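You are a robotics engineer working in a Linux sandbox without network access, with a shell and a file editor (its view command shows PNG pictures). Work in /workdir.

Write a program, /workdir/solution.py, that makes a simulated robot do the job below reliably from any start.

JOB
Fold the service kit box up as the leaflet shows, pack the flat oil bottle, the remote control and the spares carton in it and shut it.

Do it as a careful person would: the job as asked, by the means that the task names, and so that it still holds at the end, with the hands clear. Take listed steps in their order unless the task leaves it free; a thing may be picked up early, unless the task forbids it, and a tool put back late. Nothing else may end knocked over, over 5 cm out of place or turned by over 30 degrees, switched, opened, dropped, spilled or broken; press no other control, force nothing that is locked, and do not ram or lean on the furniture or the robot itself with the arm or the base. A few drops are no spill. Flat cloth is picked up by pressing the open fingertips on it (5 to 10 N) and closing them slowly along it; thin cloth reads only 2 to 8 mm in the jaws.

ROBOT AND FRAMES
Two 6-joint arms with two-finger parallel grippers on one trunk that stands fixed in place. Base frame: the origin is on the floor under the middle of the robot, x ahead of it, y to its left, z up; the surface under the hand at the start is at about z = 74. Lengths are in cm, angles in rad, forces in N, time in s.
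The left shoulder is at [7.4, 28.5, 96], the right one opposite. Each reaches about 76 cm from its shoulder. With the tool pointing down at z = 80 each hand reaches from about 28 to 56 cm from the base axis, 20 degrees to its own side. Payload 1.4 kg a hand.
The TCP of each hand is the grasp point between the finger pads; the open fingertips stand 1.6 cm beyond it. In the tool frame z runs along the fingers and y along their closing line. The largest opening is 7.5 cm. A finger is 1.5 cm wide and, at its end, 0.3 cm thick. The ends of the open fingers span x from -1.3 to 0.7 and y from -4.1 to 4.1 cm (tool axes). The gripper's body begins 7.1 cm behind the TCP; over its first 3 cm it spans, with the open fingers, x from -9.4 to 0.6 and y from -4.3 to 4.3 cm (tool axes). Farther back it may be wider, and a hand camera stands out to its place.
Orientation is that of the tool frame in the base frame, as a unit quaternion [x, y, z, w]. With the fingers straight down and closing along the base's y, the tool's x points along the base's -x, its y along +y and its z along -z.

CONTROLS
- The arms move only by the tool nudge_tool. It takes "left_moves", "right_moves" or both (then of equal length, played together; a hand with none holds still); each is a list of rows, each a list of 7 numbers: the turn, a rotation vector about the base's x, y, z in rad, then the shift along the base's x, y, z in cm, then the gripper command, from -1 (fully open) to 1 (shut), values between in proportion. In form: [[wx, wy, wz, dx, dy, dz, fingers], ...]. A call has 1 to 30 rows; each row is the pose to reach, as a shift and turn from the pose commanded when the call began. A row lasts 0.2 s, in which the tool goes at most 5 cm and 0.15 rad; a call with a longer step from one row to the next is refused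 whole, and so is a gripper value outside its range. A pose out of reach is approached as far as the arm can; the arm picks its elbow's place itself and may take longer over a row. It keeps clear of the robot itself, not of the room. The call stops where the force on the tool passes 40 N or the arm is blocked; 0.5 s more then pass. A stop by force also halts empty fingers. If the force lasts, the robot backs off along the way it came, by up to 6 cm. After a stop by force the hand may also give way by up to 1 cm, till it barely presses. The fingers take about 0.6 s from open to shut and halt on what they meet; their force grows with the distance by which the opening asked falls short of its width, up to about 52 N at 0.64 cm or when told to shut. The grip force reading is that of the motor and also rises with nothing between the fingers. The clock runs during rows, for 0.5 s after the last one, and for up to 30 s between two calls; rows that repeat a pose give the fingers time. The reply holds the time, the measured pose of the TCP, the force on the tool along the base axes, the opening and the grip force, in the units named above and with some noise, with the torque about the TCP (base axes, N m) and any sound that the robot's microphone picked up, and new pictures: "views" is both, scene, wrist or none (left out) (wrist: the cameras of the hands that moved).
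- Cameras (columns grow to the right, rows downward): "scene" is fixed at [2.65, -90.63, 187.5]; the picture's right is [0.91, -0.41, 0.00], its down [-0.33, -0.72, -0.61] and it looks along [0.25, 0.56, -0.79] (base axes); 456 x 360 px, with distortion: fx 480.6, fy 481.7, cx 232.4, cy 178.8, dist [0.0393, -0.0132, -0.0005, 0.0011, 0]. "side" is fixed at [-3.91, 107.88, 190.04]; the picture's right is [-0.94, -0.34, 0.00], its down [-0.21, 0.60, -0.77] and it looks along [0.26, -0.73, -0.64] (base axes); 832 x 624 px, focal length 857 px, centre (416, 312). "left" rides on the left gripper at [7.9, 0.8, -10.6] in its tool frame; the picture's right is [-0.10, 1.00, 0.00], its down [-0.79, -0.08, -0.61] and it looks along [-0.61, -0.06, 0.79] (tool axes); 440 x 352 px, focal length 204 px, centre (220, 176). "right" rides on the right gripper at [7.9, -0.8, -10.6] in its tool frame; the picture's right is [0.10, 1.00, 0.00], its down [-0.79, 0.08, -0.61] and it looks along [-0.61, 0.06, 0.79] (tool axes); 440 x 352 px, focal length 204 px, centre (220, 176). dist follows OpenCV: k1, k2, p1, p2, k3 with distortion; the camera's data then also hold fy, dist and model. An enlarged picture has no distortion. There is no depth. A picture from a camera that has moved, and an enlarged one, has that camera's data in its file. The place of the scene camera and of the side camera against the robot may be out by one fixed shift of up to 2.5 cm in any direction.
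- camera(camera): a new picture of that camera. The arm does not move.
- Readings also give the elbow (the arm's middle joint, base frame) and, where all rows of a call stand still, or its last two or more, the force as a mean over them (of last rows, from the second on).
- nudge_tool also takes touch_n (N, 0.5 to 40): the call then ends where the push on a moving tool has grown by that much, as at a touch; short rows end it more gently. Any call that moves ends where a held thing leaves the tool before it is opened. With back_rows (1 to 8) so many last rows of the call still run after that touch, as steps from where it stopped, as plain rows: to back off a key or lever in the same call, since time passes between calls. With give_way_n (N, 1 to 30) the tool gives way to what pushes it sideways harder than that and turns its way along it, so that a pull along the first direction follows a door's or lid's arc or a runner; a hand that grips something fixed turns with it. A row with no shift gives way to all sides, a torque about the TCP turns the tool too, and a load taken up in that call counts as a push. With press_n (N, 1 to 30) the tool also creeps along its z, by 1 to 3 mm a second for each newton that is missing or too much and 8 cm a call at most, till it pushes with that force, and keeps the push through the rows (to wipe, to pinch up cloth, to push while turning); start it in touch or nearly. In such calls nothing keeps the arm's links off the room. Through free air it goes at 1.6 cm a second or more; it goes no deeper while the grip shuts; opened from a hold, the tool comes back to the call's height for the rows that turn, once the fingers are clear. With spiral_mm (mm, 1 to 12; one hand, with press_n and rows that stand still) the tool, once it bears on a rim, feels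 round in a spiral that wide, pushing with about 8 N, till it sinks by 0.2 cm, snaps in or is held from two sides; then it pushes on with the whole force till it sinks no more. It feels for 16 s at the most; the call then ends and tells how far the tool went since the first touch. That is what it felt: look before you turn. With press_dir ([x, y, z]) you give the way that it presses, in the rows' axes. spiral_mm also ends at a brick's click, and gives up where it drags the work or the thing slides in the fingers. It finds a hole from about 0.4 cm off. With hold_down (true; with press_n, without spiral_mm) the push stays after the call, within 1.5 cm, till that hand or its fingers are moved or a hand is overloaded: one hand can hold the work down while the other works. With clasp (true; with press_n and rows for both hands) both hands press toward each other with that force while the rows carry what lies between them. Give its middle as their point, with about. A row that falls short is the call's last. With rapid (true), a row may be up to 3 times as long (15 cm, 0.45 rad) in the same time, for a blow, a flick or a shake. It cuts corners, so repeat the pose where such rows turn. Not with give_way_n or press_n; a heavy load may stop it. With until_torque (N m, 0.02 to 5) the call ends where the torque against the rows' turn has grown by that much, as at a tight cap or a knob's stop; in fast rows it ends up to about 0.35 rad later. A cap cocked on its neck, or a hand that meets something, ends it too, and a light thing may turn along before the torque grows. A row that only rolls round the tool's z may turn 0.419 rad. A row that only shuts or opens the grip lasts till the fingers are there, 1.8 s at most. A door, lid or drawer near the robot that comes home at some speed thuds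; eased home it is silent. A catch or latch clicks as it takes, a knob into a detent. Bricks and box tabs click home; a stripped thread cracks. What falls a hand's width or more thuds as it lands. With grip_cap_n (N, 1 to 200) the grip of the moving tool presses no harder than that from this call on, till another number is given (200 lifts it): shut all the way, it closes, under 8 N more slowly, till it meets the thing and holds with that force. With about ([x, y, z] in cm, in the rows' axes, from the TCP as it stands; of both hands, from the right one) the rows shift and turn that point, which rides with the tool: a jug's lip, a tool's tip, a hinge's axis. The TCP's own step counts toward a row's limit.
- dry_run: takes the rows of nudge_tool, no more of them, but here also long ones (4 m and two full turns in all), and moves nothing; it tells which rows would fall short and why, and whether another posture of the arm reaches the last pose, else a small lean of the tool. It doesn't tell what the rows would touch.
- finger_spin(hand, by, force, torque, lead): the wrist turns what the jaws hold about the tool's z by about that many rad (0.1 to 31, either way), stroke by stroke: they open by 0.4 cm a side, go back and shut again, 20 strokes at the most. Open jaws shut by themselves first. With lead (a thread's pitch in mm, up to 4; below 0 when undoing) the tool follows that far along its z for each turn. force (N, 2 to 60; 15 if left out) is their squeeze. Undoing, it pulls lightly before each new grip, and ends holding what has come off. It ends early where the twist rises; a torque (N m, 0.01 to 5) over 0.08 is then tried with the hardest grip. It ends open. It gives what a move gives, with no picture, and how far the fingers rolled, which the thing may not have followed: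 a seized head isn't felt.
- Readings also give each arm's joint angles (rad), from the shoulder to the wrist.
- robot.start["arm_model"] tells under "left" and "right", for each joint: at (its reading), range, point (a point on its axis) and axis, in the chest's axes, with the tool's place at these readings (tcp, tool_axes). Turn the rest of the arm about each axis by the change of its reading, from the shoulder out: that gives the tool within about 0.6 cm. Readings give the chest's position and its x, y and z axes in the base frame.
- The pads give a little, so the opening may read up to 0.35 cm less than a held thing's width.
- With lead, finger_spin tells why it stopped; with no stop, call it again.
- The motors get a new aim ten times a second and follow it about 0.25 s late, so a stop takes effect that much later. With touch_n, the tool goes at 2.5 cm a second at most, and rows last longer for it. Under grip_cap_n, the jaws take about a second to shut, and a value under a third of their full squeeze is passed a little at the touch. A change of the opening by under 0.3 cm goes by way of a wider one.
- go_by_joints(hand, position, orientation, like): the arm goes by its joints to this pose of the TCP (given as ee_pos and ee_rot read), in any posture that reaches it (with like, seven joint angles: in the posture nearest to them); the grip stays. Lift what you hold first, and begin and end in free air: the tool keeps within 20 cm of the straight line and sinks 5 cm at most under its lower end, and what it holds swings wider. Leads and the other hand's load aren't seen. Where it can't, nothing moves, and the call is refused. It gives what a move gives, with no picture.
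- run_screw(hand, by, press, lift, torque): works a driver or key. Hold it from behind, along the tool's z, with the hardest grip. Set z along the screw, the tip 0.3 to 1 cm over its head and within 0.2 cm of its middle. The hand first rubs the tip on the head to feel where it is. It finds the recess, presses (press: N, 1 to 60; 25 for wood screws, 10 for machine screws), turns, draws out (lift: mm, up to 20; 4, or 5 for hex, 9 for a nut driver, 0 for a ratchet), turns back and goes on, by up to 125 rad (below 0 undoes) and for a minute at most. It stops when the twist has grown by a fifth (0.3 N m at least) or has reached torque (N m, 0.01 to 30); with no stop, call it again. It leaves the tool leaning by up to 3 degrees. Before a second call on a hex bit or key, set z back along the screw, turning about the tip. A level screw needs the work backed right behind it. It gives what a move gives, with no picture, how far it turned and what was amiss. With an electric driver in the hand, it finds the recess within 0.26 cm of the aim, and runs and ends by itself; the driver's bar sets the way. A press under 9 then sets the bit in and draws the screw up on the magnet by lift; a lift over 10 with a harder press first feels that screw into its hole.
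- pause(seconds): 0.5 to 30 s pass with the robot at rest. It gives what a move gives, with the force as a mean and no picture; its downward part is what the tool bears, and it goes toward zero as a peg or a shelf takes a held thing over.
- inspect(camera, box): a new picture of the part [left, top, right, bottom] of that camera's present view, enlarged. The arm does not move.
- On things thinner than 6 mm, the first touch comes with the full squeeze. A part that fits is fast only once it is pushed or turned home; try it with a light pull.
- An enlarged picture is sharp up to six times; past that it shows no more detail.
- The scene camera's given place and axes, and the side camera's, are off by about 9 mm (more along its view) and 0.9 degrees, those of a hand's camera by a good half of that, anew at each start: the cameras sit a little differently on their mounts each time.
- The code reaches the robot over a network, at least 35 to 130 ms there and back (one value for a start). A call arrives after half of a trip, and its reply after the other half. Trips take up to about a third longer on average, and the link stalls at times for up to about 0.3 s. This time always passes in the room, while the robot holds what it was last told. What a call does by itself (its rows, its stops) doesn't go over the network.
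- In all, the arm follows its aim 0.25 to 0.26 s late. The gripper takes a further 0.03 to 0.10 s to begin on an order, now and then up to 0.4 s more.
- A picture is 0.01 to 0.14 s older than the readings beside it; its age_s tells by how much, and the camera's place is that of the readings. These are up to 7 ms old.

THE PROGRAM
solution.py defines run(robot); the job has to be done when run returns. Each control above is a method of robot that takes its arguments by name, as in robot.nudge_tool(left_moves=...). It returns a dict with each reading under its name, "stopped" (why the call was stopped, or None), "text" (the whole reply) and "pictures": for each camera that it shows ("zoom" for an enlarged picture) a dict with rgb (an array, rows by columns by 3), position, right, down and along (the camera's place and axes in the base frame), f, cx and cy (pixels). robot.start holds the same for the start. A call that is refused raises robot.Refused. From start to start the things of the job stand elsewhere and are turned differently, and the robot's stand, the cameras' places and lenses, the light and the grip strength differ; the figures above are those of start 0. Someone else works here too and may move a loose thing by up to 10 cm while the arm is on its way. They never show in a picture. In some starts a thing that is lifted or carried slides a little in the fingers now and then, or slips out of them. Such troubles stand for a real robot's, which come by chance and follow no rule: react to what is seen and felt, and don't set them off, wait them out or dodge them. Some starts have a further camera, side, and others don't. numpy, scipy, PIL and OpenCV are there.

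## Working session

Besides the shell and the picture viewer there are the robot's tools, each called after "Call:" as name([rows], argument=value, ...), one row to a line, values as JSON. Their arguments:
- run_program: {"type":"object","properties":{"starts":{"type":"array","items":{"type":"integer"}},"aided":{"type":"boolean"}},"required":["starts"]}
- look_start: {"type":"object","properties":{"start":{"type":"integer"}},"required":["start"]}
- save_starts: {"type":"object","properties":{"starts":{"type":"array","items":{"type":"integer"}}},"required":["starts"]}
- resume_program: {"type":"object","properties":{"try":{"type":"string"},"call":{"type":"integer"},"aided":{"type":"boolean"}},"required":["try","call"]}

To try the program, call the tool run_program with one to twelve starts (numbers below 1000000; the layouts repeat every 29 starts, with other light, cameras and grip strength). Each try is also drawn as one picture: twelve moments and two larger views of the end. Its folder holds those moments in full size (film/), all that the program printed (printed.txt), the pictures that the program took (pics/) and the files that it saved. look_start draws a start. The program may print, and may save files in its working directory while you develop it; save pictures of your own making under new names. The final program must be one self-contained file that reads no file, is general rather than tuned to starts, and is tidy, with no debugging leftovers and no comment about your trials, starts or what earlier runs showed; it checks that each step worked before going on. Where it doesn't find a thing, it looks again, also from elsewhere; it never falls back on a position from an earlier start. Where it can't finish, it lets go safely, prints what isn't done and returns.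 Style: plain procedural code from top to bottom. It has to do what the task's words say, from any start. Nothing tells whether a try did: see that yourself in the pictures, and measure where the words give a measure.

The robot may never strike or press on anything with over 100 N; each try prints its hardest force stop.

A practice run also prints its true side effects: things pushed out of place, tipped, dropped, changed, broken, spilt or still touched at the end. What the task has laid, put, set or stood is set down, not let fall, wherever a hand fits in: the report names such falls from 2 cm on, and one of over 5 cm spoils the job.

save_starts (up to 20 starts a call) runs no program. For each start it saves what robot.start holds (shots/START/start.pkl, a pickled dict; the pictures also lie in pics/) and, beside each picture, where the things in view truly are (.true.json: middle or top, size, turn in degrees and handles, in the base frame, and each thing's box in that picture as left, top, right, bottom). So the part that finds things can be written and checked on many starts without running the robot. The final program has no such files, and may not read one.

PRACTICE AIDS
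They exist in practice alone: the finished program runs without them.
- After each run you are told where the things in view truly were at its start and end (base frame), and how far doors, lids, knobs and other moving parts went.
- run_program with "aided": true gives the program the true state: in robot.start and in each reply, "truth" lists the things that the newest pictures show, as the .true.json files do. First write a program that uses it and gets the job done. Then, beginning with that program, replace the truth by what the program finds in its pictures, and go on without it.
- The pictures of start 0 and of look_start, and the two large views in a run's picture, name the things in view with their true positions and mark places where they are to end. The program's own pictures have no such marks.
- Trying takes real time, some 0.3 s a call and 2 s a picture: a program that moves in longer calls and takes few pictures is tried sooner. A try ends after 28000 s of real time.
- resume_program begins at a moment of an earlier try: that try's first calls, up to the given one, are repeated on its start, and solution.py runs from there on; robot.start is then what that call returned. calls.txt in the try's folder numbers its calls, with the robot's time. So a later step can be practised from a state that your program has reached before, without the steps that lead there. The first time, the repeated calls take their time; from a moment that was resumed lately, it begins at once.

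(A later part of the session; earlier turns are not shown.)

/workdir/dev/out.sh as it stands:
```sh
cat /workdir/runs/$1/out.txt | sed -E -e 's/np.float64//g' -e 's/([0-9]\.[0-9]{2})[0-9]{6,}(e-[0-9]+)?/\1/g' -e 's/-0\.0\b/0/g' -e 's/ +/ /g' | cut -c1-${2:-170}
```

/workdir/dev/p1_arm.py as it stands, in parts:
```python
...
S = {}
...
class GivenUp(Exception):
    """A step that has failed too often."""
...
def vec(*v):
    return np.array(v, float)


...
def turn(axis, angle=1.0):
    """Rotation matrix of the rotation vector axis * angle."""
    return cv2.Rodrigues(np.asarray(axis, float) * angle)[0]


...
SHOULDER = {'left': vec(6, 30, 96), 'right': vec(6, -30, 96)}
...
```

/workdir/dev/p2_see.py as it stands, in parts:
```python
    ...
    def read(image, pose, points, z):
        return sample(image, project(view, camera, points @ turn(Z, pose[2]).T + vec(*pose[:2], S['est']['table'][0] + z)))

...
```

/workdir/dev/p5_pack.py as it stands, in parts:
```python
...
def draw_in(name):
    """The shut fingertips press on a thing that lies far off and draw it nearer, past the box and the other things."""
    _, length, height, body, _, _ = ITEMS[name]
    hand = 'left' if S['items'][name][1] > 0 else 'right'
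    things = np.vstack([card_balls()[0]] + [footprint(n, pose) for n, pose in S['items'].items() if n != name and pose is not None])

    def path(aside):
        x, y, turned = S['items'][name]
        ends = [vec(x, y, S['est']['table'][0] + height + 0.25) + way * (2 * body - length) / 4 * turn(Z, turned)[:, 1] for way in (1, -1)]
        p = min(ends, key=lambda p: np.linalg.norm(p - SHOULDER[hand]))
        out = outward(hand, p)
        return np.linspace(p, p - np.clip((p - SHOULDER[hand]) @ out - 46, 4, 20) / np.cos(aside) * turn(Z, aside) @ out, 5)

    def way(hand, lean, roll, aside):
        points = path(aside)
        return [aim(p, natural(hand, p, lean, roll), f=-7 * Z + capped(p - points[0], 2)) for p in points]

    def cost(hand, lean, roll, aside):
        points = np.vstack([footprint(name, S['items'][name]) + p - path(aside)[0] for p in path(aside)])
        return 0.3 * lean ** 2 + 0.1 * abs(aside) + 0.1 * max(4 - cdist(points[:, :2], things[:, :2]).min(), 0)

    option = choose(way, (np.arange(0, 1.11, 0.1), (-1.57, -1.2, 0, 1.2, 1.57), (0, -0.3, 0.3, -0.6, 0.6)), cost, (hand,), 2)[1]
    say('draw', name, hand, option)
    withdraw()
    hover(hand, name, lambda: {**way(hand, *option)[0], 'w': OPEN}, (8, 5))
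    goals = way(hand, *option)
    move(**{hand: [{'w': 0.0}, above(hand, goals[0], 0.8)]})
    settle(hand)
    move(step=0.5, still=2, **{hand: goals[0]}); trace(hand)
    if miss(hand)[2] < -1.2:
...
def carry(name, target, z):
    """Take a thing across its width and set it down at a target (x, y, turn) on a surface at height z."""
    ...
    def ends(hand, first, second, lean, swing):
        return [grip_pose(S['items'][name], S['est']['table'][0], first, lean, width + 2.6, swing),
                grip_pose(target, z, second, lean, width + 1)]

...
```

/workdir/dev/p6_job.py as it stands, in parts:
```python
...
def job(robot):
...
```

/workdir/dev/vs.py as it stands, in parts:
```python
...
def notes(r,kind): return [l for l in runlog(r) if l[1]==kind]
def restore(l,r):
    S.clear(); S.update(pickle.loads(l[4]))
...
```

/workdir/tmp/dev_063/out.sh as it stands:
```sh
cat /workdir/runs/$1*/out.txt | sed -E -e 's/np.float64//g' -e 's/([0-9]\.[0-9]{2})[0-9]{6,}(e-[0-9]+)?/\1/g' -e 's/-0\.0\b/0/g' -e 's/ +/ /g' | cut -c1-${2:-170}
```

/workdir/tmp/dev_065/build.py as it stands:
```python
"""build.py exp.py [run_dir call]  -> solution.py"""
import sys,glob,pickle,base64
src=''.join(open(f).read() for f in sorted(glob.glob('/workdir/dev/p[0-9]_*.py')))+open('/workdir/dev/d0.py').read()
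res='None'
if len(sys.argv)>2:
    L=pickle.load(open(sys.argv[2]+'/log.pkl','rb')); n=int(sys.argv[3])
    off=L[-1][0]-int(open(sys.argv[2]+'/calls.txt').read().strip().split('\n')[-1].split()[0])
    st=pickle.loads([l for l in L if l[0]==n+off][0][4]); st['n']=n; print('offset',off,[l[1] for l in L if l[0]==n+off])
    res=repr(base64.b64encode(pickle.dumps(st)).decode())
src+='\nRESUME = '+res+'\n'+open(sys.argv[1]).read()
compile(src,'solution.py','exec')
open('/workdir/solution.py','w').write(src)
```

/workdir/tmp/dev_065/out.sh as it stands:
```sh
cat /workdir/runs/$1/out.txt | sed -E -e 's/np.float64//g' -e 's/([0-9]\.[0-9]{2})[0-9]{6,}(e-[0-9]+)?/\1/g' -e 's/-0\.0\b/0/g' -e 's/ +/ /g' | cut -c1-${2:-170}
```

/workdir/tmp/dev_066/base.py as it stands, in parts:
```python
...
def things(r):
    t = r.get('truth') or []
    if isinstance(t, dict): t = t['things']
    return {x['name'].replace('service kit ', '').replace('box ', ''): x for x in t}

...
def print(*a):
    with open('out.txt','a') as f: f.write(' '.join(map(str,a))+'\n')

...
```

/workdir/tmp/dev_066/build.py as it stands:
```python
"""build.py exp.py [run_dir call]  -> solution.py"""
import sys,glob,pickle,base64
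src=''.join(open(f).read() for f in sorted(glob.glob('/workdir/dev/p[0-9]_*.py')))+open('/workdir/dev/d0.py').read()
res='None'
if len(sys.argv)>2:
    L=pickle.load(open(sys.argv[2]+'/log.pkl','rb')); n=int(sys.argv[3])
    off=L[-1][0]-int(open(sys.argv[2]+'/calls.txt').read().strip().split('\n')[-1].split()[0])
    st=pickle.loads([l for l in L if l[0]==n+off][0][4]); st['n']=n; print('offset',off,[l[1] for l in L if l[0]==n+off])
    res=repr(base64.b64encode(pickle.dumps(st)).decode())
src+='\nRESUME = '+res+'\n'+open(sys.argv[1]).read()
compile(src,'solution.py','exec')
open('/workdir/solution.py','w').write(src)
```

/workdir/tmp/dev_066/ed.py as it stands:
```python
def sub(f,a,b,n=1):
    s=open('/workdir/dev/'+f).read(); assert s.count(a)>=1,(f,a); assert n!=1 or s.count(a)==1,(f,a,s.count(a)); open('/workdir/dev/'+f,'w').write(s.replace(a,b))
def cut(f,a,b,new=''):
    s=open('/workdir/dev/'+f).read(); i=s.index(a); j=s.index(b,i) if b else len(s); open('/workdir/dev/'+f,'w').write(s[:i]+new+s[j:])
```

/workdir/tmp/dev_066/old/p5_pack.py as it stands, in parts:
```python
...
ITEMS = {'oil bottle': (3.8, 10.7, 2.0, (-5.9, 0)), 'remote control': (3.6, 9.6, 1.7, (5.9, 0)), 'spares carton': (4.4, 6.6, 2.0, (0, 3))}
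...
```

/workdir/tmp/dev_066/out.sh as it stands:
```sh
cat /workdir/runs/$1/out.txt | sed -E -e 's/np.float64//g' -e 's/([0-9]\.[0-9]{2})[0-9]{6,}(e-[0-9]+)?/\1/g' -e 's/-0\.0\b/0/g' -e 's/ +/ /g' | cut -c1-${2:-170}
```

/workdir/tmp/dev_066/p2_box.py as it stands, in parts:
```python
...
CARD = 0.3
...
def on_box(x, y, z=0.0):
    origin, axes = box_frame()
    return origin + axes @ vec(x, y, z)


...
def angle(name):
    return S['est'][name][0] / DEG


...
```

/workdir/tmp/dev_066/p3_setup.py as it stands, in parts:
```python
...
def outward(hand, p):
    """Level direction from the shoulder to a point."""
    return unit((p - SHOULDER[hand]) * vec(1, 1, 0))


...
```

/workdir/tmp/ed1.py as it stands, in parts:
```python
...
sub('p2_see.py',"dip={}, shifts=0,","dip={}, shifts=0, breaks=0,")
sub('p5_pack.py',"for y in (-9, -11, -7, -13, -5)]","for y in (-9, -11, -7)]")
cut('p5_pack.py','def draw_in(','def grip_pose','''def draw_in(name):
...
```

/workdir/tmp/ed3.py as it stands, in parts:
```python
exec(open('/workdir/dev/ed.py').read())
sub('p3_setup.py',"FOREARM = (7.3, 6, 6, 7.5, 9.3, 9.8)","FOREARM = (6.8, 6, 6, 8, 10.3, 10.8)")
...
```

```bash
cd /workdir; ls runs/067_start114 runs/067_start114/film; ls runs/067_start114/pics | wc -l; ls runs/067_start114/pics | tail -8; sed -n '130,200p' runs/067_start114/calls.txt | cut -c1-220
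```

```text
runs/067_start114:
calls.txt
film
film.png
pics
printed.txt
solution.py

runs/067_start114/film:
00_0s.png
01_29s.png
02_73s.png
03_97s.png
04_123s.png
05_160s.png
06_223s.png
07_284s.png
08_354s.png
09_439s.png
10_577s.png
11_693s.png
108
324_left.json
324_left.png
324_right.json
324_right.png
339_left.json
339_left.png
339_right.json
339_right.png
130 343.8 s nudge_tool
131 345.4 s nudge_tool
132 346.3 s nudge_tool
133 347.3 s nudge_tool
134 348.2 s nudge_tool
135 350.1 s nudge_tool
136 352.3 s nudge_tool
137 354.1 s nudge_tool
138 355.0 s nudge_tool
139 356.0 s nudge_tool
140 356.9 s nudge_tool
141 358.9 s nudge_tool
142 361.0 s nudge_tool
143 363.4 s nudge_tool
144 365.9 s pause
145 367.6 s nudge_tool
146 369.2 s nudge_tool
147 372.0 s nudge_tool
148 375.0 s nudge_tool
149 378.8 s nudge_tool
150 383.2 s nudge_tool
151 384.5 s nudge_tool
152 387.9 s nudge_tool
153 390.6 s nudge_tool
154 391.6 s nudge_tool
155 392.5 s nudge_tool
156 393.4 s nudge_tool
157 395.0 s nudge_tool
158 396.4 s nudge_tool
159 400.1 s nudge_tool
160 403.9 s nudge_tool
161 406.7 s nudge_tool
162 410.5 s nudge_tool
163 412.1 s nudge_tool
164 414.0 s nudge_tool
165 416.2 s nudge_tool
166 417.9 s nudge_tool
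167 418.9 s nudge_tool
168 419.8 s nudge_tool
169 420.8 s nudge_tool
170 422.7 s nudge_tool
171 425.0 s nudge_tool
172 427.3 s nudge_tool
173 429.9 s pause
174 431.6 s nudge_tool
175 433.2 s nudge_tool
176 435.9 s nudge_tool
177 438.9 s nudge_tool
178 442.4 s nudge_tool
179 446.0 s nudge_tool
180 447.6 s nudge_tool
181 448.5 s nudge_tool
182 449.4 s nudge_tool
183 450.4 s nudge_tool
184 452.3 s nudge_tool
185 455.0 s nudge_tool
186 456.8 s nudge_tool
187 457.7 s nudge_tool
188 458.7 s nudge_tool
189 459.6 s nudge_tool
190 461.6 s nudge_tool
191 463.7 s nudge_tool
192 466.1 s nudge_tool
193 468.6 s pause
194 470.4 s nudge_tool
195 471.9 s nudge_tool
196 474.7 s nudge_tool
197 477.7 s nudge_tool
198 481.0 s nudge_tool
199 483.4 s nudge_tool
200 484.7 s nudge_tool
```

View /workdir/runs/067_start114/film.png

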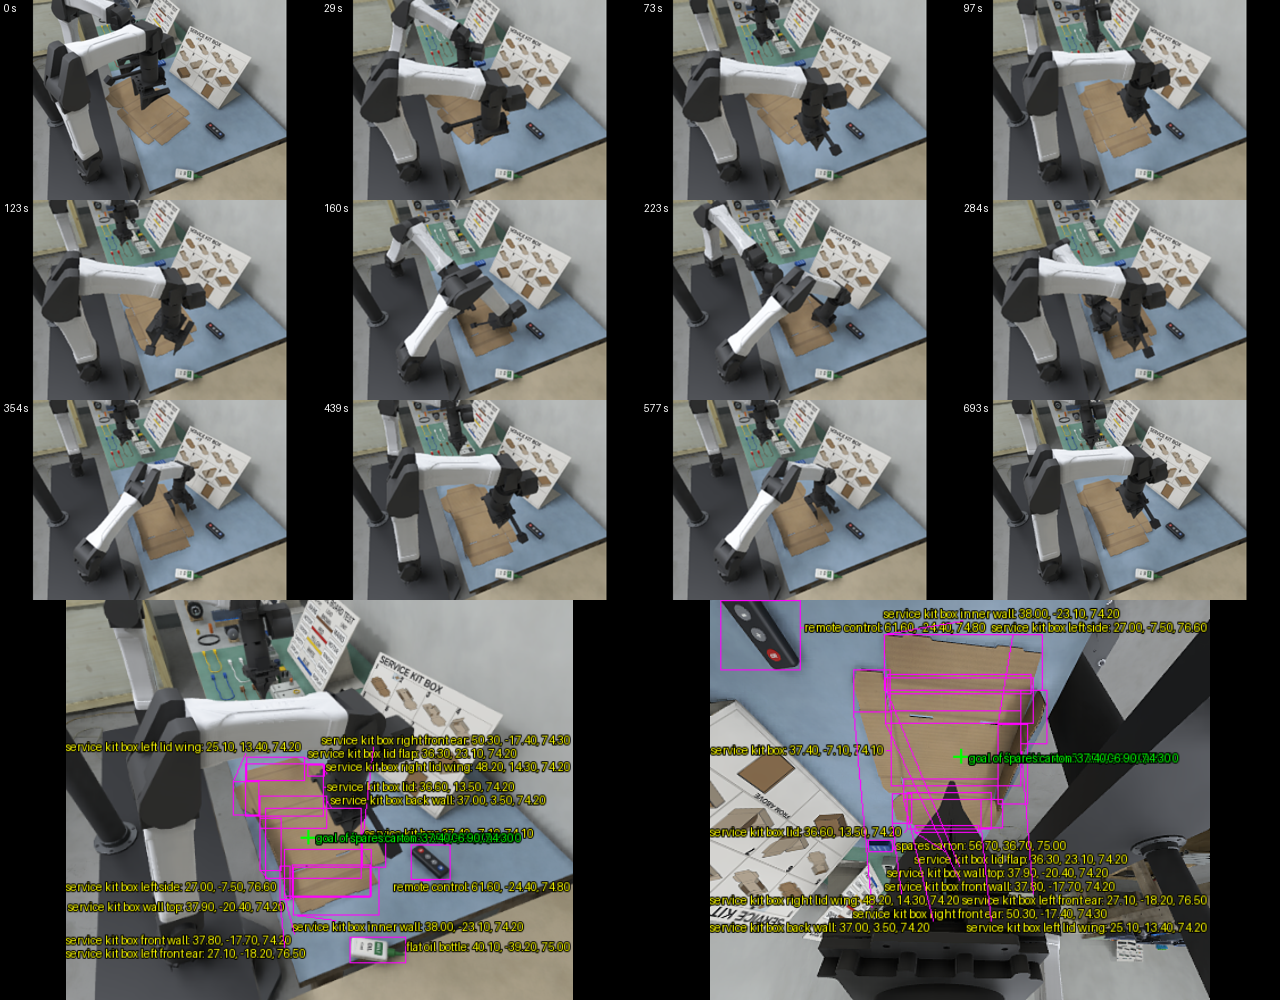

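```bash
cd /workdir; for d in runs/067_* runs/066_*; do echo $d $(stat -c %y $d/solution.py $d/film.png $(ls $d/pics/*|head -1) $(ls $d/pics/*|tail -1) | cut -c12-19); done; python3 - <<'E'
import cv2,glob,numpy as np
fs=sorted(glob.glob('/workdir/runs/067_start107/pics/*_right.png'))[-7:-1]; print(fs)
ims=[cv2.resize(cv2.imread(f)[20:220,100:340],None,fx=2,fy=2,interpolation=cv2.INTER_CUBIC) for f in fs]
cv2.imwrite('tmp/a.png',np.vstack([np.hstack(ims[:3]),np.hstack(ims[3:6])]))
E
awk '{print $1,$2,$4}' runs/067_start107/calls.txt | grep -v nudge | tr '\n' ';'
```

```text
runs/067_start106 03:06:26 00:00:00 00:00:00 00:00:00
runs/067_start107 03:07:30 00:00:00 00:00:00 00:00:00
runs/067_start108 03:06:27 00:00:00 00:00:00 00:00:00
runs/067_start109 03:06:59 00:00:00 00:00:00 00:00:00
runs/067_start113 03:07:00 00:00:00 00:00:00 00:00:00
runs/067_start114 03:06:58 00:00:00 00:00:00 00:00:00
runs/067_start115 03:06:28 00:00:00 00:00:00 00:00:00
runs/067_start87 03:06:26 00:00:00 00:00:00 00:00:00
runs/067_start94 03:07:32 00:00:00 00:00:00 00:00:00
runs/067_start95 03:07:29 00:00:00 00:00:00 00:00:00
runs/067_start96 03:07:26 00:00:00 00:00:00 00:00:00
runs/067_start98 03:07:00 00:00:00 00:00:00 00:00:00
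runs/066_start12 02:01:33 00:00:00 00:00:00 00:00:00
runs/066_start13 02:01:37 00:00:00 00:00:00 00:00:00
runs/066_start14 02:00:39 00:00:00 00:00:00 00:00:00
runs/066_start15 02:00:38 00:00:00 00:00:00 00:00:00
runs/066_start16 01:59:53 00:00:00 00:00:00 00:00:00
runs/066_start17 01:59:53 00:00:00 00:00:00 00:00:00
runs/066_start18 02:00:39 00:00:00 00:00:00 00:00:00
runs/066_start2 02:01:28 00:00:00 00:00:00 00:00:00
runs/066_start20 01:59:52 00:00:00 00:00:00 00:00:00
runs/066_start23 01:59:53 00:00:00 00:00:00 00:00:00
runs/066_start25 02:01:40 00:00:00 00:00:00 00:00:00
runs/066_start8 02:00:36 00:00:00 00:00:00 00:00:00
['/workdir/runs/067_start107/pics/381_right.png', '/workdir/runs/067_start107/pics/403_right.png', '/workdir/runs/067_start107/pics/437_right.png', '/workdir/runs/067_start107/pics/484_right.png', '/workdir/runs/067_start107/pics/536_right.png', '/workdir/runs/067_start107/pics/586_right.png']
2 3.6 go_by_joints;3 4.4 go_by_joints;58 146.5 pause;96 241.0 pause;119 312.8 pause;134 352.2 pause;147 382.1 pause;171 438.5 pause;198 505.1 pause;220 564.7 pause;242 623.2 pause;263 677.6 pause;283 727.9 pause;313 804.5 pause;327 837.3 pause;383 958.8 go_by_joints;384 959.7 go_by_joints;428 1048.5 go_by_joints;429 1049.3 go_by_joints;478 1145.4 go_by_joints;479 1146.2 go_by_joints;527 1244.3 go_by_joints;528 1245.1 go_by_joints;574 1336.9 go_by_joints;575 1337.7 go_by_joints;
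```

View /workdir/tmp/a.png

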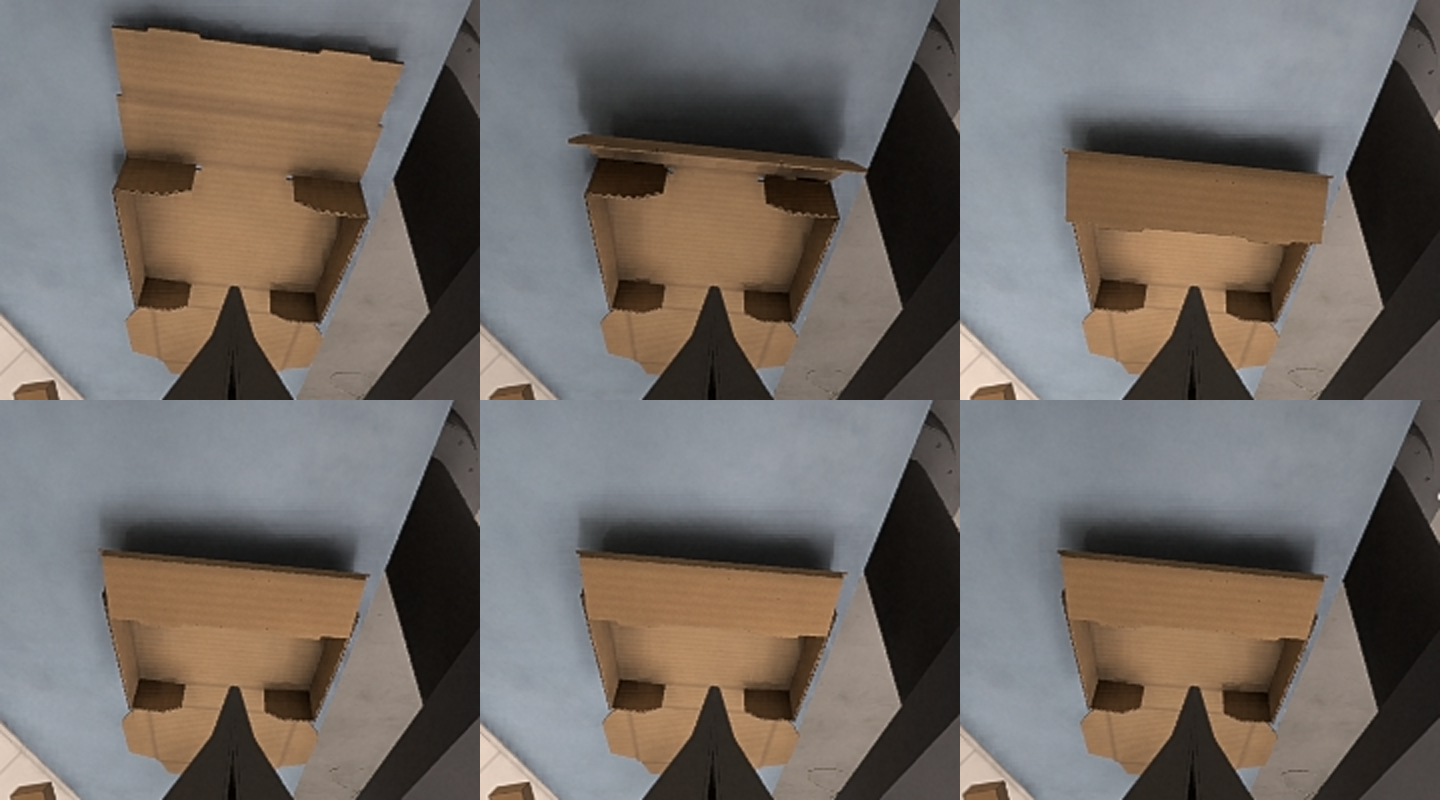

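```bash
cd /workdir; python3 - <<'E'
exec(open('dev/ed.py').read())
sub('p5_pack.py','''    """The shut fingertips press on a thing that lies far off and draw it nearer, past the box and the other things."""''',
'''    """The shut fingertips press on a thing that lies too far off or too near, and draw it to where it can be taken,
    past the box and the other things."""''')
sub('p5_pack.py',"""        p = min(ends, key=lambda p: np.linalg.norm(p - SHOULDER[hand]))
        out = outward(hand, p)
        return np.linspace(p, p - np.clip((p - SHOULDER[hand]) @ out - 46, 4, 20) / np.cos(aside) * turn(Z, aside) @ out, 5)
""","""        out = outward(hand, ends[0] / 2 + ends[1] / 2)
        reach = (ends[0] / 2 + ends[1] / 2 - SHOULDER[hand]) @ out
        shift = (34 - x) * X if x < 30 and reach < 42 else -np.clip(reach - 47, 4, 20) * out
        return np.linspace(0, 1, 5)[:, None] * (turn(Z, aside) @ shift) / np.cos(aside) + max(ends, key=lambda p: p @ shift)
""")
sub('p5_pack.py',"(np.arange(0, 1.11, 0.1), (-1.57","(np.arange(-0.3, 1.11, 0.1), (-1.57")
E
cat > dev/ev_near.py <<'E'
exec(open('/workdir/dev/vs.py').read())
l=[l for l in notes('066_start16','find_item') if l[0]>400][0]; restore(l,'066_start16'); S['edge']=18; S['far'][:]=200
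class Done(Exception): pass
got=[]
def say(*a): got.append(a)
def withdraw(): raise Done()
name='remote control'; print(S['est']['box'])
for y in (-54,-46,-40,-34,42,50):
    row=''
    for x in (21,24,27,30,33):
        for a in (0,.8,1.57,2.3):
            S['items'][name]=vec(x,y,a); got.clear()
            try: carry(name, vec(*on_box(*ITEMS[name][5])[:2], S['est']['box'][2]), on_box(0, 0, CARD)[2])
            except Done: row+=got[0][0][0]
            except OutOfReach: row+='-'
        row+=' '
    print(y,row,flush=True)
E
time python3 dev/ev_near.py
```

```text
[40.78 -9.82 -0.05]
-54 cccc cccc cccc cccc cccc 
-46 cdcc cdcc cccc cccc cccc 
-40 cddd cddc ccdc cccc cccc 
-34 cddd cddd ccdc cccc cccc 
42 ccdd ccdd ccdd ccdd ccdc 
50 cccd cccd cccd cccd cccc 
real	0m31.006s
user	0m30.135s
sys	0m0.122s
```

```bash
cd /workdir; python3 - <<'E'
exec(open('dev/ed.py').read())
sub('p5_pack.py',"shift = (34 - x) * X if x < 30 and reach < 42 else","shift = max(37 - x, 5) * X if reach < 42 else")
E
cat > dev/e1.py <<'E'
_fold_panel, _roll_front = fold_panel, roll_front
def fold_panel(name):
    S['nb'] = S.get('nb', 0) + (S['breaks'] > 0)
    if S['breaks'] >= 3 or 'wing' in name or S.get('lay') == 27 and angle('ear+') > 40: raise GivenUp('enough')
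    _fold_panel(name)
def roll_front():
    S['nr'] = S.get('nr', 0) + 1
    if S['nr'] > 3: raise GivenUp('enough')
    _roll_front()
_turn_ear = turn_ear
def turn_ear(name):
    if S.get('lay') == 27: raise GivenUp('enough')
    _turn_ear(name)
def main(robot):
    job(robot)
E
python3 dev/build.py dev/e1.py
```

```text
(no output)
```

Call:
run_program(starts=[114,107], aided=true)

```text
start 114: the program ran to its end; ended at 387 s after 160 calls; force stops 0; side effects: none; picture: runs/068_start114/film.png
truly, at the start (base frame, cm): service kit box middle [37.8, -1.9, 74.1], turned 20.0 degrees; flat oil bottle middle [40.1, -39.2, 75.0], turned -120.0 degrees; service kit box inside top [37.7, -1.8, 74.3], turned 20.0 degrees; remote control middle [61.6, -24.4, 74.8], turned 15.0 degrees; spares carton middle [56.7, 36.7, 75.0], turned -85.0 degrees; service kit box left back ear middle [22.4, 3.6, 74.1], turned to 0.0 degrees (shut 90.0, open 0.0); service kit box back wall middle [34.1, 8.0, 74.1], turned to -0.0 degrees (shut 90.0, open 0.0); service kit box left lid wing middle [19.7, 13.7, 74.1], turned to 0.0 degrees (shut 90.0, open 0.0); service kit box lid middle [30.7, 17.4, 74.1], turned to -0.0 degrees (shut 90.0, open 0.0); service kit box left side middle [26.0, -6.3, 74.1], turned to 0.0 degrees (shut 90.0, open 0.0); service kit box left front ear middle [29.7, -16.3, 74.1], turned to -0.0 degrees (shut 90.0, open 0.0); service kit box lid flap middle [27.3, 26.4, 74.1], turned to 0.0 degrees (shut 90.0, open 0.0); service kit box right back ear middle [45.9, 12.3, 74.1], turned to 0.0 degrees (shut 90.0, open 0.0); service kit box right lid wing middle [41.4, 21.7, 74.1], turned to 0.0 degrees (shut 90.0, open 0.0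); service kit box front wall middle [41.4, -11.9, 74.1], turned to -0.0 degrees (shut 90.0, open 0.0); service kit box wall top middle [42.4, -14.4, 74.1], turned to -0.0 degrees (shut 90.0, open 0.0)
truly, at the end (base frame, cm): service kit box middle [38.6, -12.2, 74.1], turned 0.0 degrees; flat oil bottle middle [40.1, -39.2, 75.0], turned -120.0 degrees; service kit box inside top [38.6, -12.0, 74.3], turned 0.0 degrees; remote control middle [61.6, -24.4, 74.8], turned 15.0 degrees; spares carton middle [56.7, 36.7, 75.0], turned -85.0 degrees; service kit box inner wall middle [38.7, -28.2, 74.2], turned to 0.2 degrees (shut 90.0, open 0.0); service kit box lid flap middle [38.3, 18.0, 74.2], turned to 0.2 degrees (shut 90.0, open 0.0); service kit box wall top middle [38.7, -25.5, 74.2], turned to 0.2 degrees (shut 90.0, open 0.0); service kit box front wall middle [38.7, -22.8, 74.2], turned to 0.2 degrees (shut 90.0, open 0.0); service kit box left front ear middle [27.7, -23.0, 76.5], turned to -13.1 degrees (shut 90.0, open 0.0); service kit box lid middle [38.4, 8.4, 74.2], turned to -0.0 degrees (shut 90.0, open 0.0); service kit box right front ear middle [51.2, -22.8, 74.2], turned to 0.4 degrees (shut 90.0, open 0.0); service kit box right lid wing middle [49.9, 8.8, 74.2], turned to 0.2 degrees (shut 90.0, open 0.0); service kit box left lid wing middle [26.9, 8.6, 74.2], turned to 0.4 degrees (shut 90.0, open 0.0); service kit box left side middle [28.3, -12.3, 76.6], turned to 87.3 degrees (shut 90.0, open 0.0); service kit box right side middle [51.1, -12.1, 74.2], turned to 0.2 degrees (shut 90.0, open 0.0)
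truly, parts that move: service kit box left back ear turns from 90 (shut) to 0 (open) degrees: 0 at the start, -28 to 0.1 on the way, -13.1 at the end; service kit box back wall turns from 90 (shut) to 0 (open) degrees: -0 at the start, -0.1 to 0.2 on the way, 0 at the end; service kit box left lid wing turns from 90 (shut) to 0 (open) degrees: 0 at the start, 0 to 0.4 on the way, 0.4 at the end; service kit box lid turns from 90 (shut) to 0 (open) degrees: -0 at the start, -0.2 to 0.1 on the way, -0 at the end; service kit box left side turns from 90 (shut) to 0 (open) degrees: 0 at the start, 0 to 146.8 on the way, 87.3 at the end; service kit box left front ear turns from 90 (shut) to 0 (open) degrees: -0 at the start, -28.1 to 0.1 on the way, -13.1 at the end; service kit box lid flap turns from 90 (shut) to 0 (open) degrees: 0 at the start, 0 to 0.2 on the way, 0.2 at the end; service kit box right back ear turns from 90 (shut) to 0 (open) degrees: 0 at the start, 0 to 0.4 on the way, 0.3 at the end
Stopped because enough. Not done: folding the box, packing it, shutting it.

start 107: the program ran to its end; ended at 831 s after 332 calls; force stops 0; side effects: none; picture: runs/068_start107/film.png
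truly, at the start (base frame, cm): service kit box middle [43.0, -7.5, 74.1], turned 20.0 degrees; flat oil bottle middle [37.0, -33.1, 75.0], turned 134.0 degrees; service kit box inside top [43.0, -7.4, 74.3], turned 20.0 degrees; remote control middle [64.7, -29.6, 74.8], turned -19.0 degrees; spares carton middle [41.6, 41.1, 75.0], turned -154.0 degrees; service kit box lid middle [35.9, 11.8, 74.1], turned to 0.0 degrees (shut 90.0, open 0.0); service kit box left lid wing middle [25.0, 8.1, 74.1], turned to 0.0 degrees (shut 90.0, open 0.0); service kit box back wall middle [39.4, 2.4, 74.1], turned to -0.0 degrees (shut 90.0, open 0.0); service kit box left back ear middle [27.6, -2.0, 74.1], turned to 0.0 degrees (shut 90.0, open 0.0); service kit box lid flap middle [32.6, 20.8, 74.1], turned to 0.0 degrees (shut 90.0, open 0.0); service kit box right lid wing middle [46.6, 16.1, 74.1], turned to 0.0 degrees (shut 90.0, open 0.0); service kit box right back ear middle [51.2, 6.7, 74.1], turned to 0.0 degrees (shut 90.0, open 0.0); service kit box left side middle [31.2, -11.9, 74.1], turned to 0.0 degrees (shut 90.0, open 0.0); service kit box right side middle [54.8, -3.2, 74.1], turned to 0.0 degrees (shut 90.0, open 0.0); iron flywheel middle [45.5, -79.5, 75.2], turned -65.0 degrees; service kit box front wall middle [46.7, -17.5, 74.1], turned to -0.0 degrees (shut 90.0, open 0.0)
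truly, at the end (base frame, cm): service kit box middle [37.1, -10.3, 74.1], turned 0.0 degrees; flat oil bottle middle [36.0, -46.2, 75.0], turned 90.0 degrees; service kit box inside top [37.1, -10.1, 74.3], turned 0.0 degrees; remote control middle [64.7, -29.6, 74.8], turned -19.0 degrees; spares carton middle [41.6, 41.1, 75.0], turned -154.0 degrees; service kit box wall top middle [37.0, -18.1, 79.0], turned to 76.8 degrees (shut 90.0, open 0.0); service kit box front wall middle [37.0, -18.5, 76.6], turned to 89.6 degrees (shut 90.0, open 0.0); service kit box lid flap middle [37.2, 19.9, 74.2], turned to 0.0 degrees (shut 90.0, open 0.0); service kit box inner wall middle [37.0, -17.8, 76.7], turned to 102.2 degrees (shut 90.0, open 0.0); service kit box right front ear middle [44.3, -18.2, 76.6], turned to 89.6 degrees (shut 90.0, open 0.0); service kit box left front ear middle [29.8, -18.1, 76.6], turned to 89.6 degrees (shut 90.0, open 0.0); service kit box lid middle [37.2, 10.3, 74.2], turned to -0.3 degrees (shut 90.0, open 0.0); service kit box left lid wing middle [25.6, 10.7, 74.2], turned to 0.1 degrees (shut 90.0, open 0.0); service kit box right lid wing middle [48.7, 10.6, 74.2], turned to 0.1 degrees (shut 90.0, open 0.0); service kit box right side middle [47.3, -10.3, 76.6], turned to 88.7 degrees (shut 90.0, open 0.0); service kit box left side middle [26.9, -10.2, 76.6], turned to 89.5 degrees (shut 90.0, open 0.0)
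truly, parts that move: service kit box lid turns from 90 (shut) to 0 (open) degrees: 0 at the start, -0.3 to 0 on the way, -0.3 at the end; service kit box left lid wing turns from 90 (shut) to 0 (open) degrees: 0 at the start, 0 to 0.2 on the way, 0.1 at the end; service kit box back wall turns from 90 (shut) to 0 (open) degrees: -0 at the start, -0.1 to 3.2 on the way, 0.2 at the end; service kit box left back ear turns from 90 (shut) to 0 (open) degrees: 0 at the start, -38.2 to 154 on the way, 90.7 at the end; service kit box lid flap turns from 90 (shut) to 0 (open) degrees: 0 at the start, 0 to 0.1 on the way, 0 at the end; service kit box right lid wing turns from 90 (shut) to 0 (open) degrees: 0 at the start, 0 to 0.2 on the way, 0.1 at the end; service kit box right back ear turns from 90 (shut) to 0 (open) degrees: 0 at the start, -31.9 to 146.2 on the way, 85.8 at the end; service kit box left side turns from 90 (shut) to 0 (open) degrees: 0 at the start, 0 to 149.2 on the way, 89.5 at the end
Stopped because enough. Not done: folding the box, packing it, shutting it.
```

```bash
cd /workdir; sh dev/out.sh 068_start114 190 | awk -F'[][]' '$2<=20 || ($2>=30 && $2<=48) || $2>=88' | grep -v "^\[[0-9]*\]  [RL] .*side-=" | head -90
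```

```text
[6] blank True [38.82 -1.43 0.36] [37.8 -1.9 0.35]
[18] layout 27 gauge [-0.37 0.23 -0. ] [73.76] agree [0.93 0.88 0.93 0.93 0.86 0.94 0.92 0.78 0.85 0.94]
[18] item oil bottle [ 40.07 -39.33 1.1 ] err [ 0.47 -0.35 0.05] 
[18] item remote control [ 61.05 -23.6 0.24] err [-0.11 0.65 -0.02] 
[18] item spares carton [57.05 37.2 1.62] err [ 0.59 0.34 -0.03] 
[20] SEEN t=66 [0.95 0.95] [37.64 -1.68 0.35] err [ 0.2 -0.01 -0. ] 
[20] place [38. -9. 0.] edge 24.0 far 60.5
[20] slide left (4, 27) (0, -0.25)
[20] slide right (0, -12.5) (0, 0.25)
[30] L 10.8,17.0,0.3 miss 0.3,-0.1,0.0 tilt -8,-12 w 0.0 37N f -1,-4,-8 F 0,3,6 box [38.2, -8.1, 74.2] 3.0 t0
[30] R -6.4,-18.8,0.3 miss 0.0,-0.1,0 tilt 2,14 w 0.0 42N f -1,-2,-8 F 2,2,5 
[33] SEEN t=94 [0.95 0.95] [38.05 -7.97 0.04] err [ 0.24 -0.1 -0.01] 
[33] break side- right (0, 0, 1) 20 30
[39] R -9.1,0.0,0.3 miss 0.4,0.5,0.3 tilt 4,1 w 7.33 0N f 5,-0,-20 F -7,2,25 box [38.2, -8.1, 74.1] 3.0 t0
[40] dip -3.4 R -9.0,0,0.3 miss 0.1,0.4,0.3 tilt 4,0 w 6.95 14N f 5,-0,-20 F -8,0,22 side-=1
[45] R -9.1,0,0.3 miss 0.3,0.6,0.3 tilt 3,1 w 7.37 0N f 5,-0,-20 F -6,2,26 box [39.4, -8.1, 74.1] 4.0 t0
[46] dip -2.6 R -9.0,0.0,0.3 miss 0.1,0.4,0.2 tilt 3,0 w 6.69 15N f 5,-0,-20 F -10,0,23 
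[47] R -8.3,0.0,0.3 miss 1.0,0.1,-0.4 tilt -28,0 w 4.48 0N f 5,-0,-20 F -4,-0,19 
[88] L -8.9,5.0,3.9 miss 0.0,0.3,-0.3 tilt 3,-17 w 6.54 2N f 4,-0,-1 F -6,2,1 side-=115
[89] L -8.2,5.0,3.6 miss -0.2,0.4,-0.2 tilt 3,-17 w 6.54 2N f 4,-0,-1 F -6,2,2 side-=123
[90] L -7.8,5.0,3.2 miss -0.3,0.3,-0.1 tilt 3,-17 w 6.54 2N f 3,-1,-2 F -5,2,3 side-=130
[91] L -7.8,5.0,3.2 miss -0.2,0.3,-0.2 tilt 3,-17 w 6.54 2N f 3,-1,-2 F -5,2,3 side-=134
[92] L -7.6,5.0,3.0 miss -0.2,0.4,-0.2 tilt 3,-16 w 6.54 2N f 5,-0,-6 F -6,1,6 side-=137 ear-=-4 rear-=-4
[93] L -7.4,5.0,2.9 miss -0.1,0.4,-0.2 tilt 3,-16 w 6.57 3N f 6,0,-9 F -8,2,9 side-=141 ear-=-13 rear-=-13
[94] L -7.3,5.0,2.7 miss -0.1,0.4,-0.2 tilt 3,-16 w 6.57 3N f 7,-0,-11 F -8,1,11 side-=144 ear-=-20 rear-=-20
[95] R 5.5,-3.0,0.3 miss 0.4,0.1,0 tilt -13,10 w 0.0 40N f 0,0,-22 F 0,0,24 side-=147 ear-=-28 rear-=-28
[96] L -12.8,5.0,9.9 miss 0.0,0.1,-0.3 tilt 3,-17 w 6.5 0N f 0,0,0 F 0,-0,-0 side-=88 ear-=-13 rear-=-13
[100] SEEN t=258 [0.76 0.77] [39.13 -8.78 0.02] err [ 0.22 -0.1 -0. ] side-=88/88 ear-=-13/-13 rear-=-13/-13
[100] break side+ right (-2.5, 0, -1) 15 21
[104] R 9.1,-2.5,0.3 miss 0.1,0.4,0.1 tilt -2,1 w 7.33 0N f -4,-0,-15 F 1,0,17 
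[105] dip -2.3 R 9.0,-2.5,0.3 miss -0.1,0.5,0 tilt -2,1 w 5.47 13N f -4,-0,-15 F 2,-0,14 side+=1 side-=87 box [39.2, -8.9, 74.1] 2.0 t0
[110] R 9.1,-2.5,0.3 miss 0.1,0.5,0.0 tilt -1,0 w 7.33 0N f -4,-0,-15 F 5,1,18 box [38.9, -8.9, 74.1] 1.0 t0
[111] dip -1.5 R 9.0,-2.5,0.3 miss -0.3,0.4,0 tilt -2,1 w 5.51 7N f -4,-0,-15 F 3,0,14 
[112] R 8.3,-2.5,0.3 miss 0,0.5,-0.1 tilt 21,1 w 4.98 0N f -4,-0,-15 F 2,0,14 side+=0 box [38.8, -8.9, 74.1] 1.0 t0
[115] R 8.3,-2.5,7.3 miss 0.1,0.0,-0.2 tilt 10,0 w 7.49 0N f 0,0,0 F -1,-1,-0 box [38.6, -8.8, 74.1] 1.0 t0
[117] SEEN t=294 [0.79 0.76] [38.45 -8.63 0.01] err [ 0.24 -0.05 -0. ] side+=0/1
[117] break side+ right (-2.5, 0, -1) 15 21
[124] R 9.1,-2.5,0.3 miss -0.1,0.3,0.0 tilt -0,0 w 7.33 0N f -4,0,-15 F 3,1,16 
[125] dip -0.7 R 9.0,-2.5,0.3 miss -0.2,0.3,0.0 tilt -1,1 w 6.0 12N f -4,0,-15 F 4,0,13 
[126] R 8.3,-2.5,0.3 miss -0.5,0.4,-0.1 tilt 20,1 w 4.67 0N f -4,0,-15 F 5,1,14 
[129] R 8.3,-2.5,7.3 miss 0.0,0,0.1 tilt 10,0 w 7.49 0N f 0,0,0 F -0,-0,-1 box [38.4, -8.8, 74.1] 1.0 t0
[131] SEEN t=324 [0.77 0.77] [38.25 -8.64 0.01] err [ 0.25 -0.06 -0. ] side+=0/1
[131] drag left ('side-', 0, 0, 0.0, -1)
[136] L -10.4,-3.2,2.2 miss 0.1,0.4,-0.1 tilt 0,0 w 0.23 29N f 0,0,0 F -2,5,0 side-=89 box [38.7, -11.8, 74.3] 1.0 t1
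[142] SEEN t=352 [0.76 0.76] [ 38.46 -12.1 0. ] err [ 0.27 -0.12 -0. ] 
[142] break side+ right (0, 0, -1) 15 21
[149] R 9.1,0.0,0.3 miss -0.1,0.2,0.1 tilt -1,0 w 7.37 0N f -4,-0,-15 F 3,2,17 side-=88 box [38.6, -12.2, 74.1] 0.0 t0
[150] dip -1.3 R 9.0,0.0,0.3 miss -0.3,0.3,0 tilt -2,1 w 6.23 8N f -4,-0,-15 F 4,1,14 side-=87
[151] R 8.3,0.0,0.3 miss -0.7,0.3,-0.3 tilt 20,1 w 4.64 0N f -4,-0,-15 F 3,1,14 box [38.7, -12.2, 74.1] 0.0 t0
[154] R 8.3,0.0,7.3 miss 0.3,-0.1,-0.1 tilt 10,0 w 7.45 0N f 0,0,0 F 0,-0,-0 box [38.6, -12.2, 74.1] 0.0 t0
[156] SEEN t=381 [0.77 0.76] [ 38.34 -12.06 0. ] err [ 0.14 -0.08 -0. ] side+=0/0
[156] STOPPED enough
[160] END 387.1
```

```bash
cd /workdir; sh dev/out.sh 068_start107 190 | awk -F'[][]' '$2<=20 || $2>=270' | head -80
```

```text
[6] blank True [44.11 -7.55 0.37] [43. -7.5 0.35]
[18] layout 20 gauge [1.4 0.68 0.02] [73.94] agree [0.94 0.86 0.86 0.92 0.87 0.95 0.91 0.92 0.83 0.95]
[18] item oil bottle [ 39.03 -32.6 2.37] err [ 0.18 -0.08 0.01] 
[18] item remote control [ 66.2 -28.85 2.88] err [-0.29 -0.32 0.05] 
[18] item spares carton [41.85 42.4 0.44] err [-0.3 0.65 -0.04] 
[20] SEEN t=67 [0.95 0.95] [44.36 -6.79 0.37] err [-0.05 0.02 -0. ] 
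[20] place [38. -9. 0.] edge 24.5 far 64.5
[20] park oil bottle [ 38. -46. 1.57]
[20] carry oil bottle right (1, 1, 0, 0)
[275] R -2.0,-19.2,0.0 miss -0.2,0.0,0.2 tilt 9,12 w 6.46 0N f 0,0,-3 F -1,-0,7 top=5
[276] R -2.0,-18.2,0.4 miss -0.3,0.2,0.1 tilt 9,12 w 6.5 2N f -0,5,0 F -1,-6,0 
[277] R -2.0,-16.7,4.4 miss -0.3,0.8,0 tilt 8,13 w 6.5 2N f 0,8,-1 F -1,-4,1 front=12 top=18 inner=27
[278] R -2.0,-14.3,7.1 miss -0.3,0.8,-0.1 tilt 8,14 w 6.5 2N f -0,5,-2 F -1,-4,-0 front=32 top=20 back=1 box [37.0, -10.4, 74.2] -1.0 t1
[279] R -2.0,-11.9,8.4 miss -0.4,0,-0.2 tilt 8,12 w 6.46 2N f 0,3,-1 F -2,-3,-1 front=47 top=18 inner=24 box [37.0, -10.4, 74.3] -1.0 t1
[280] R -2.0,-9.2,8.9 miss -0.3,0.3,-0.1 tilt 8,12 w 6.46 1N f -0,3,-0 F -2,-2,2 front=70 top=16 inner=23 back=0 box [37.0, -10.4, 74.1] -1.0 t0
[281] R -2.0,-7.8,9.0 miss -0.1,0.5,0.2 tilt 8,13 w 6.46 1N f 0,3,0 F -1,-2,1 front=81 top=15 inner=21
[282] R -2.0,-7.8,9.0 miss 0,0.4,0.2 tilt 8,13 w 6.46 1N f 0,3,-0 F -2,-2,1 
[283] R -2.0,-16.8,11.8 miss 0.0,-0.2,-0.1 tilt 9,11 w 6.46 0N f 0,0,0 F -0,1,-1 front=40 top=8 inner=14
[286] SEEN t=740 [0.82 0.77] [38.39 -9.71 0.01] err [-0.06 0.11 0. ] front=40/40 top=8/12 inner=14/8
[286] roll right (0, -0.3, -1) hold (2.45, 0, 7.0, -0.14, -0.21)
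[289] L 0,7.0,0.3 miss -0.1,-0.1,0.4 tilt -8,-12 w 0.0 44N f 0,0,-22 F -1,1,26 
[291] R 0,-16.8,5.8 miss 0,-0.2,-0.1 tilt -19,25 w 2.05 0N f 0,0,0 F -0,1,1 
[292] R 0,-13.5,5.8 miss 0,-0.5,0 tilt -19,25 w 2.05 0N f 0,0,0 F 2,-1,-0 front=46
[293] R 0,-9.7,7.7 miss 0.0,0,-0.2 tilt -18,22 w 4.1 0N f -0,2,-0 F -0,-1,-1 front=75 top=10 inner=16 back=1 box [37.0, -10.4, 74.3] -1.0 t1
[294] R 0,-6.7,8.0 miss 0.0,-0.1,0.0 tilt -18,16 w 5.44 0N f -0,3,-1 F -2,-4,-1 front=90 top=15 inner=20 ear+=90 ear-=90 box [37.0, -10.4, 74.2] -1.0 t1
[295] R 0.0,-5.8,7.9 miss 0.2,-0.3,-0.2 tilt -18,15 w 5.41 0N f -0,5,-4 F -0,-4,3 front=91 top=22 inner=26 back=0 ear+=92 ear-=91 box [37.0, -10.4, 74.2] -1.0 t0
[296] R 0.0,-4.5,6.6 miss 0.3,-0.3,-0.6 tilt -17,14 w 5.44 0N f -0,4,-6 F -1,-4,4 top=56 inner=27 ear-=92 box [37.0, -10.4, 74.1] 0.0 t0
[297] R 0,-4.2,5.1 miss 0.6,0.5,-0.9 tilt -16,16 w 5.47 0N f -0,3,-7 F 0,-1,4 top=81 inner=26 side+=89 side-=89
[298] R 0.0,-4.4,3.6 miss 0.5,-0.1,-0.2 tilt -16,15 w 4.1 3N f -0,3,-6 F -2,-4,7 top=92 inner=28 side+=90 side-=90
[299] R 0,-4.9,2.7 miss 0.4,0,0.3 tilt -17,13 w 3.42 4N f -1,3,-6 F 1,-4,8 top=98 inner=33
[300] R 0.0,-5.7,2.1 miss 0.4,0.0,0.4 tilt -17,7 w 2.69 5N f -1,4,-4 F -0,-4,7 front=90 inner=47 ear+=91 ear-=91
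[301] R 0.0,-5.5,2.3 miss 0.4,0.4,-0.4 tilt -17,-6 w 3.46 4N f 0,2,-3 F -2,-3,2 
[302] R 0,-6.1,2.0 miss 0.4,-0.2,0.0 tilt -17,-7 w 2.24 14N f -0,2,-3 F -2,-5,5 front=91 top=87 inner=74 ear+=92 ear-=92 box [37.0, -10.4, 74.2] 0.0 t0
[303] R 0,-6.7,1.9 miss 0.4,0,0.3 tilt -17,-6 w 1.7 26N f -0,2,-3 F 2,-4,6 top=74 inner=94 box [37.0, -10.3, 74.2] 0.0 t0
[304] R 0.0,-7.3,1.9 miss 0.4,0,0.3 tilt -18,-6 w 0.99 35N f -0,2,-3 F 2,-4,5 front=90 top=68 inner=112 ear+=90 ear-=90 box [37.0, -10.3, 74.1] 0.0 t0
[305] R 0.0,-7.3,1.9 miss 0.4,-0.1,0.3 tilt -18,-6 w 0.96 34N f -0,1,-3 F 3,-3,5 
[306] R 0.0,-7.3,1.9 miss 0.5,-0.1,0.3 tilt -17,-6 w 0.96 35N f -0,1,-10 F 1,-3,13 
[307] R 0.0,-7.3,1.9 miss 0.5,-0.1,0.3 tilt -17,-5 w 0.96 35N f -0,1,-16 F 2,-4,19 
[308] R 0.0,-7.3,1.9 miss 0.6,-0.1,0.4 tilt -17,-5 w 0.96 35N f -0,1,-22 F 1,-3,26 
[309] R 0.0,-7.3,1.9 miss 0.6,-0.1,0.4 tilt -17,-5 w 0.96 35N f -0,1,-22 F 2,-3,26 top=69 inner=111
[311] R 0.0,-7.0,3.0 miss 0.4,0.3,-0.6 tilt -17,-6 w 1.6 2N f -0,1,0 F -1,0,-1 front=89 top=70 inner=101 back=3 side+=89 box [37.0, -10.3, 74.6] 0.0 t3
[312] R 0.0,-7.0,3.0 miss 0.4,0.2,-0.6 tilt -17,-6 w 1.38 7N f -0,1,-3 F -1,-0,-0 front=90 inner=103 side+=88
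[313] R 0.0,-7.0,3.0 miss 0.6,0.2,-1.2 tilt -16,-6 w 1.38 11N f -0,1,-10 F -2,-2,3 top=69 inner=105 back=1 box [37.0, -10.3, 74.3] 0.0 t1
[314] R 0.0,-7.0,3.0 miss 0.6,0.0,-1.4 tilt -16,-7 w 1.22 13N f -0,1,-16 F -3,-2,11 inner=110 back=0 ear+=91 ear-=91 box [37.0, -10.3, 74.1] 0.0 t0
[315] R 0.0,-7.0,3.0 miss 0.7,0.1,-1.3 tilt -16,-7 w 1.09 16N f -0,1,-22 F -4,-3,17 top=73 inner=108 ear+=90 ear-=90
[316] R 0.0,-7.0,3.0 miss 0.7,0.1,-1.4 tilt -16,-7 w 1.09 16N f -0,1,-22 F -4,-3,17 inner=107 box [37.1, -10.3, 74.1] 0.0 t0
[318] R 0.0,-7.0,3.0 miss 0.4,0,0.0 tilt -17,-7 w 1.89 0N f -0,1,0 F -2,-1,-1 top=75 inner=104
[319] R 0.0,-7.0,3.0 miss 0.6,0,0.0 tilt -16,-7 w 1.09 7N f -0,1,-3 F 2,-0,2 top=76 side+=89
[320] R 0.0,-7.0,3.0 miss 0.8,0,0.1 tilt -16,-7 w 1.02 25N f -0,1,-10 F -1,-1,10 inner=105
[321] R 0.0,-7.0,3.0 miss 0.9,0.1,0.1 tilt -16,-7 w 1.02 24N f -0,1,-16 F 0,-2,17 
[322] R 0.0,-7.0,3.0 miss 0.9,0.1,0.2 tilt -16,-7 w 1.02 24N f -0,1,-22 F -1,-1,23 inner=104
[323] R 0.0,-7.0,3.0 miss 0.9,0.1,0.2 tilt -16,-7 w 1.02 24N f -0,1,-22 F -1,-1,23 
[325] R 0.0,-7.0,12.0 miss 0.2,-0.5,-0.2 tilt -14,-7 w 2.98 0N f 0,0,0 F -2,-1,-0 top=77 inner=102
[328] SEEN t=826 [0.8 0.78] [38.46 -9.64 0.01] err [-0.09 0.07 0. ] front=90/89 top=77/88 inner=102/99
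[328] STOPPED enough
[332] END 831.2
```

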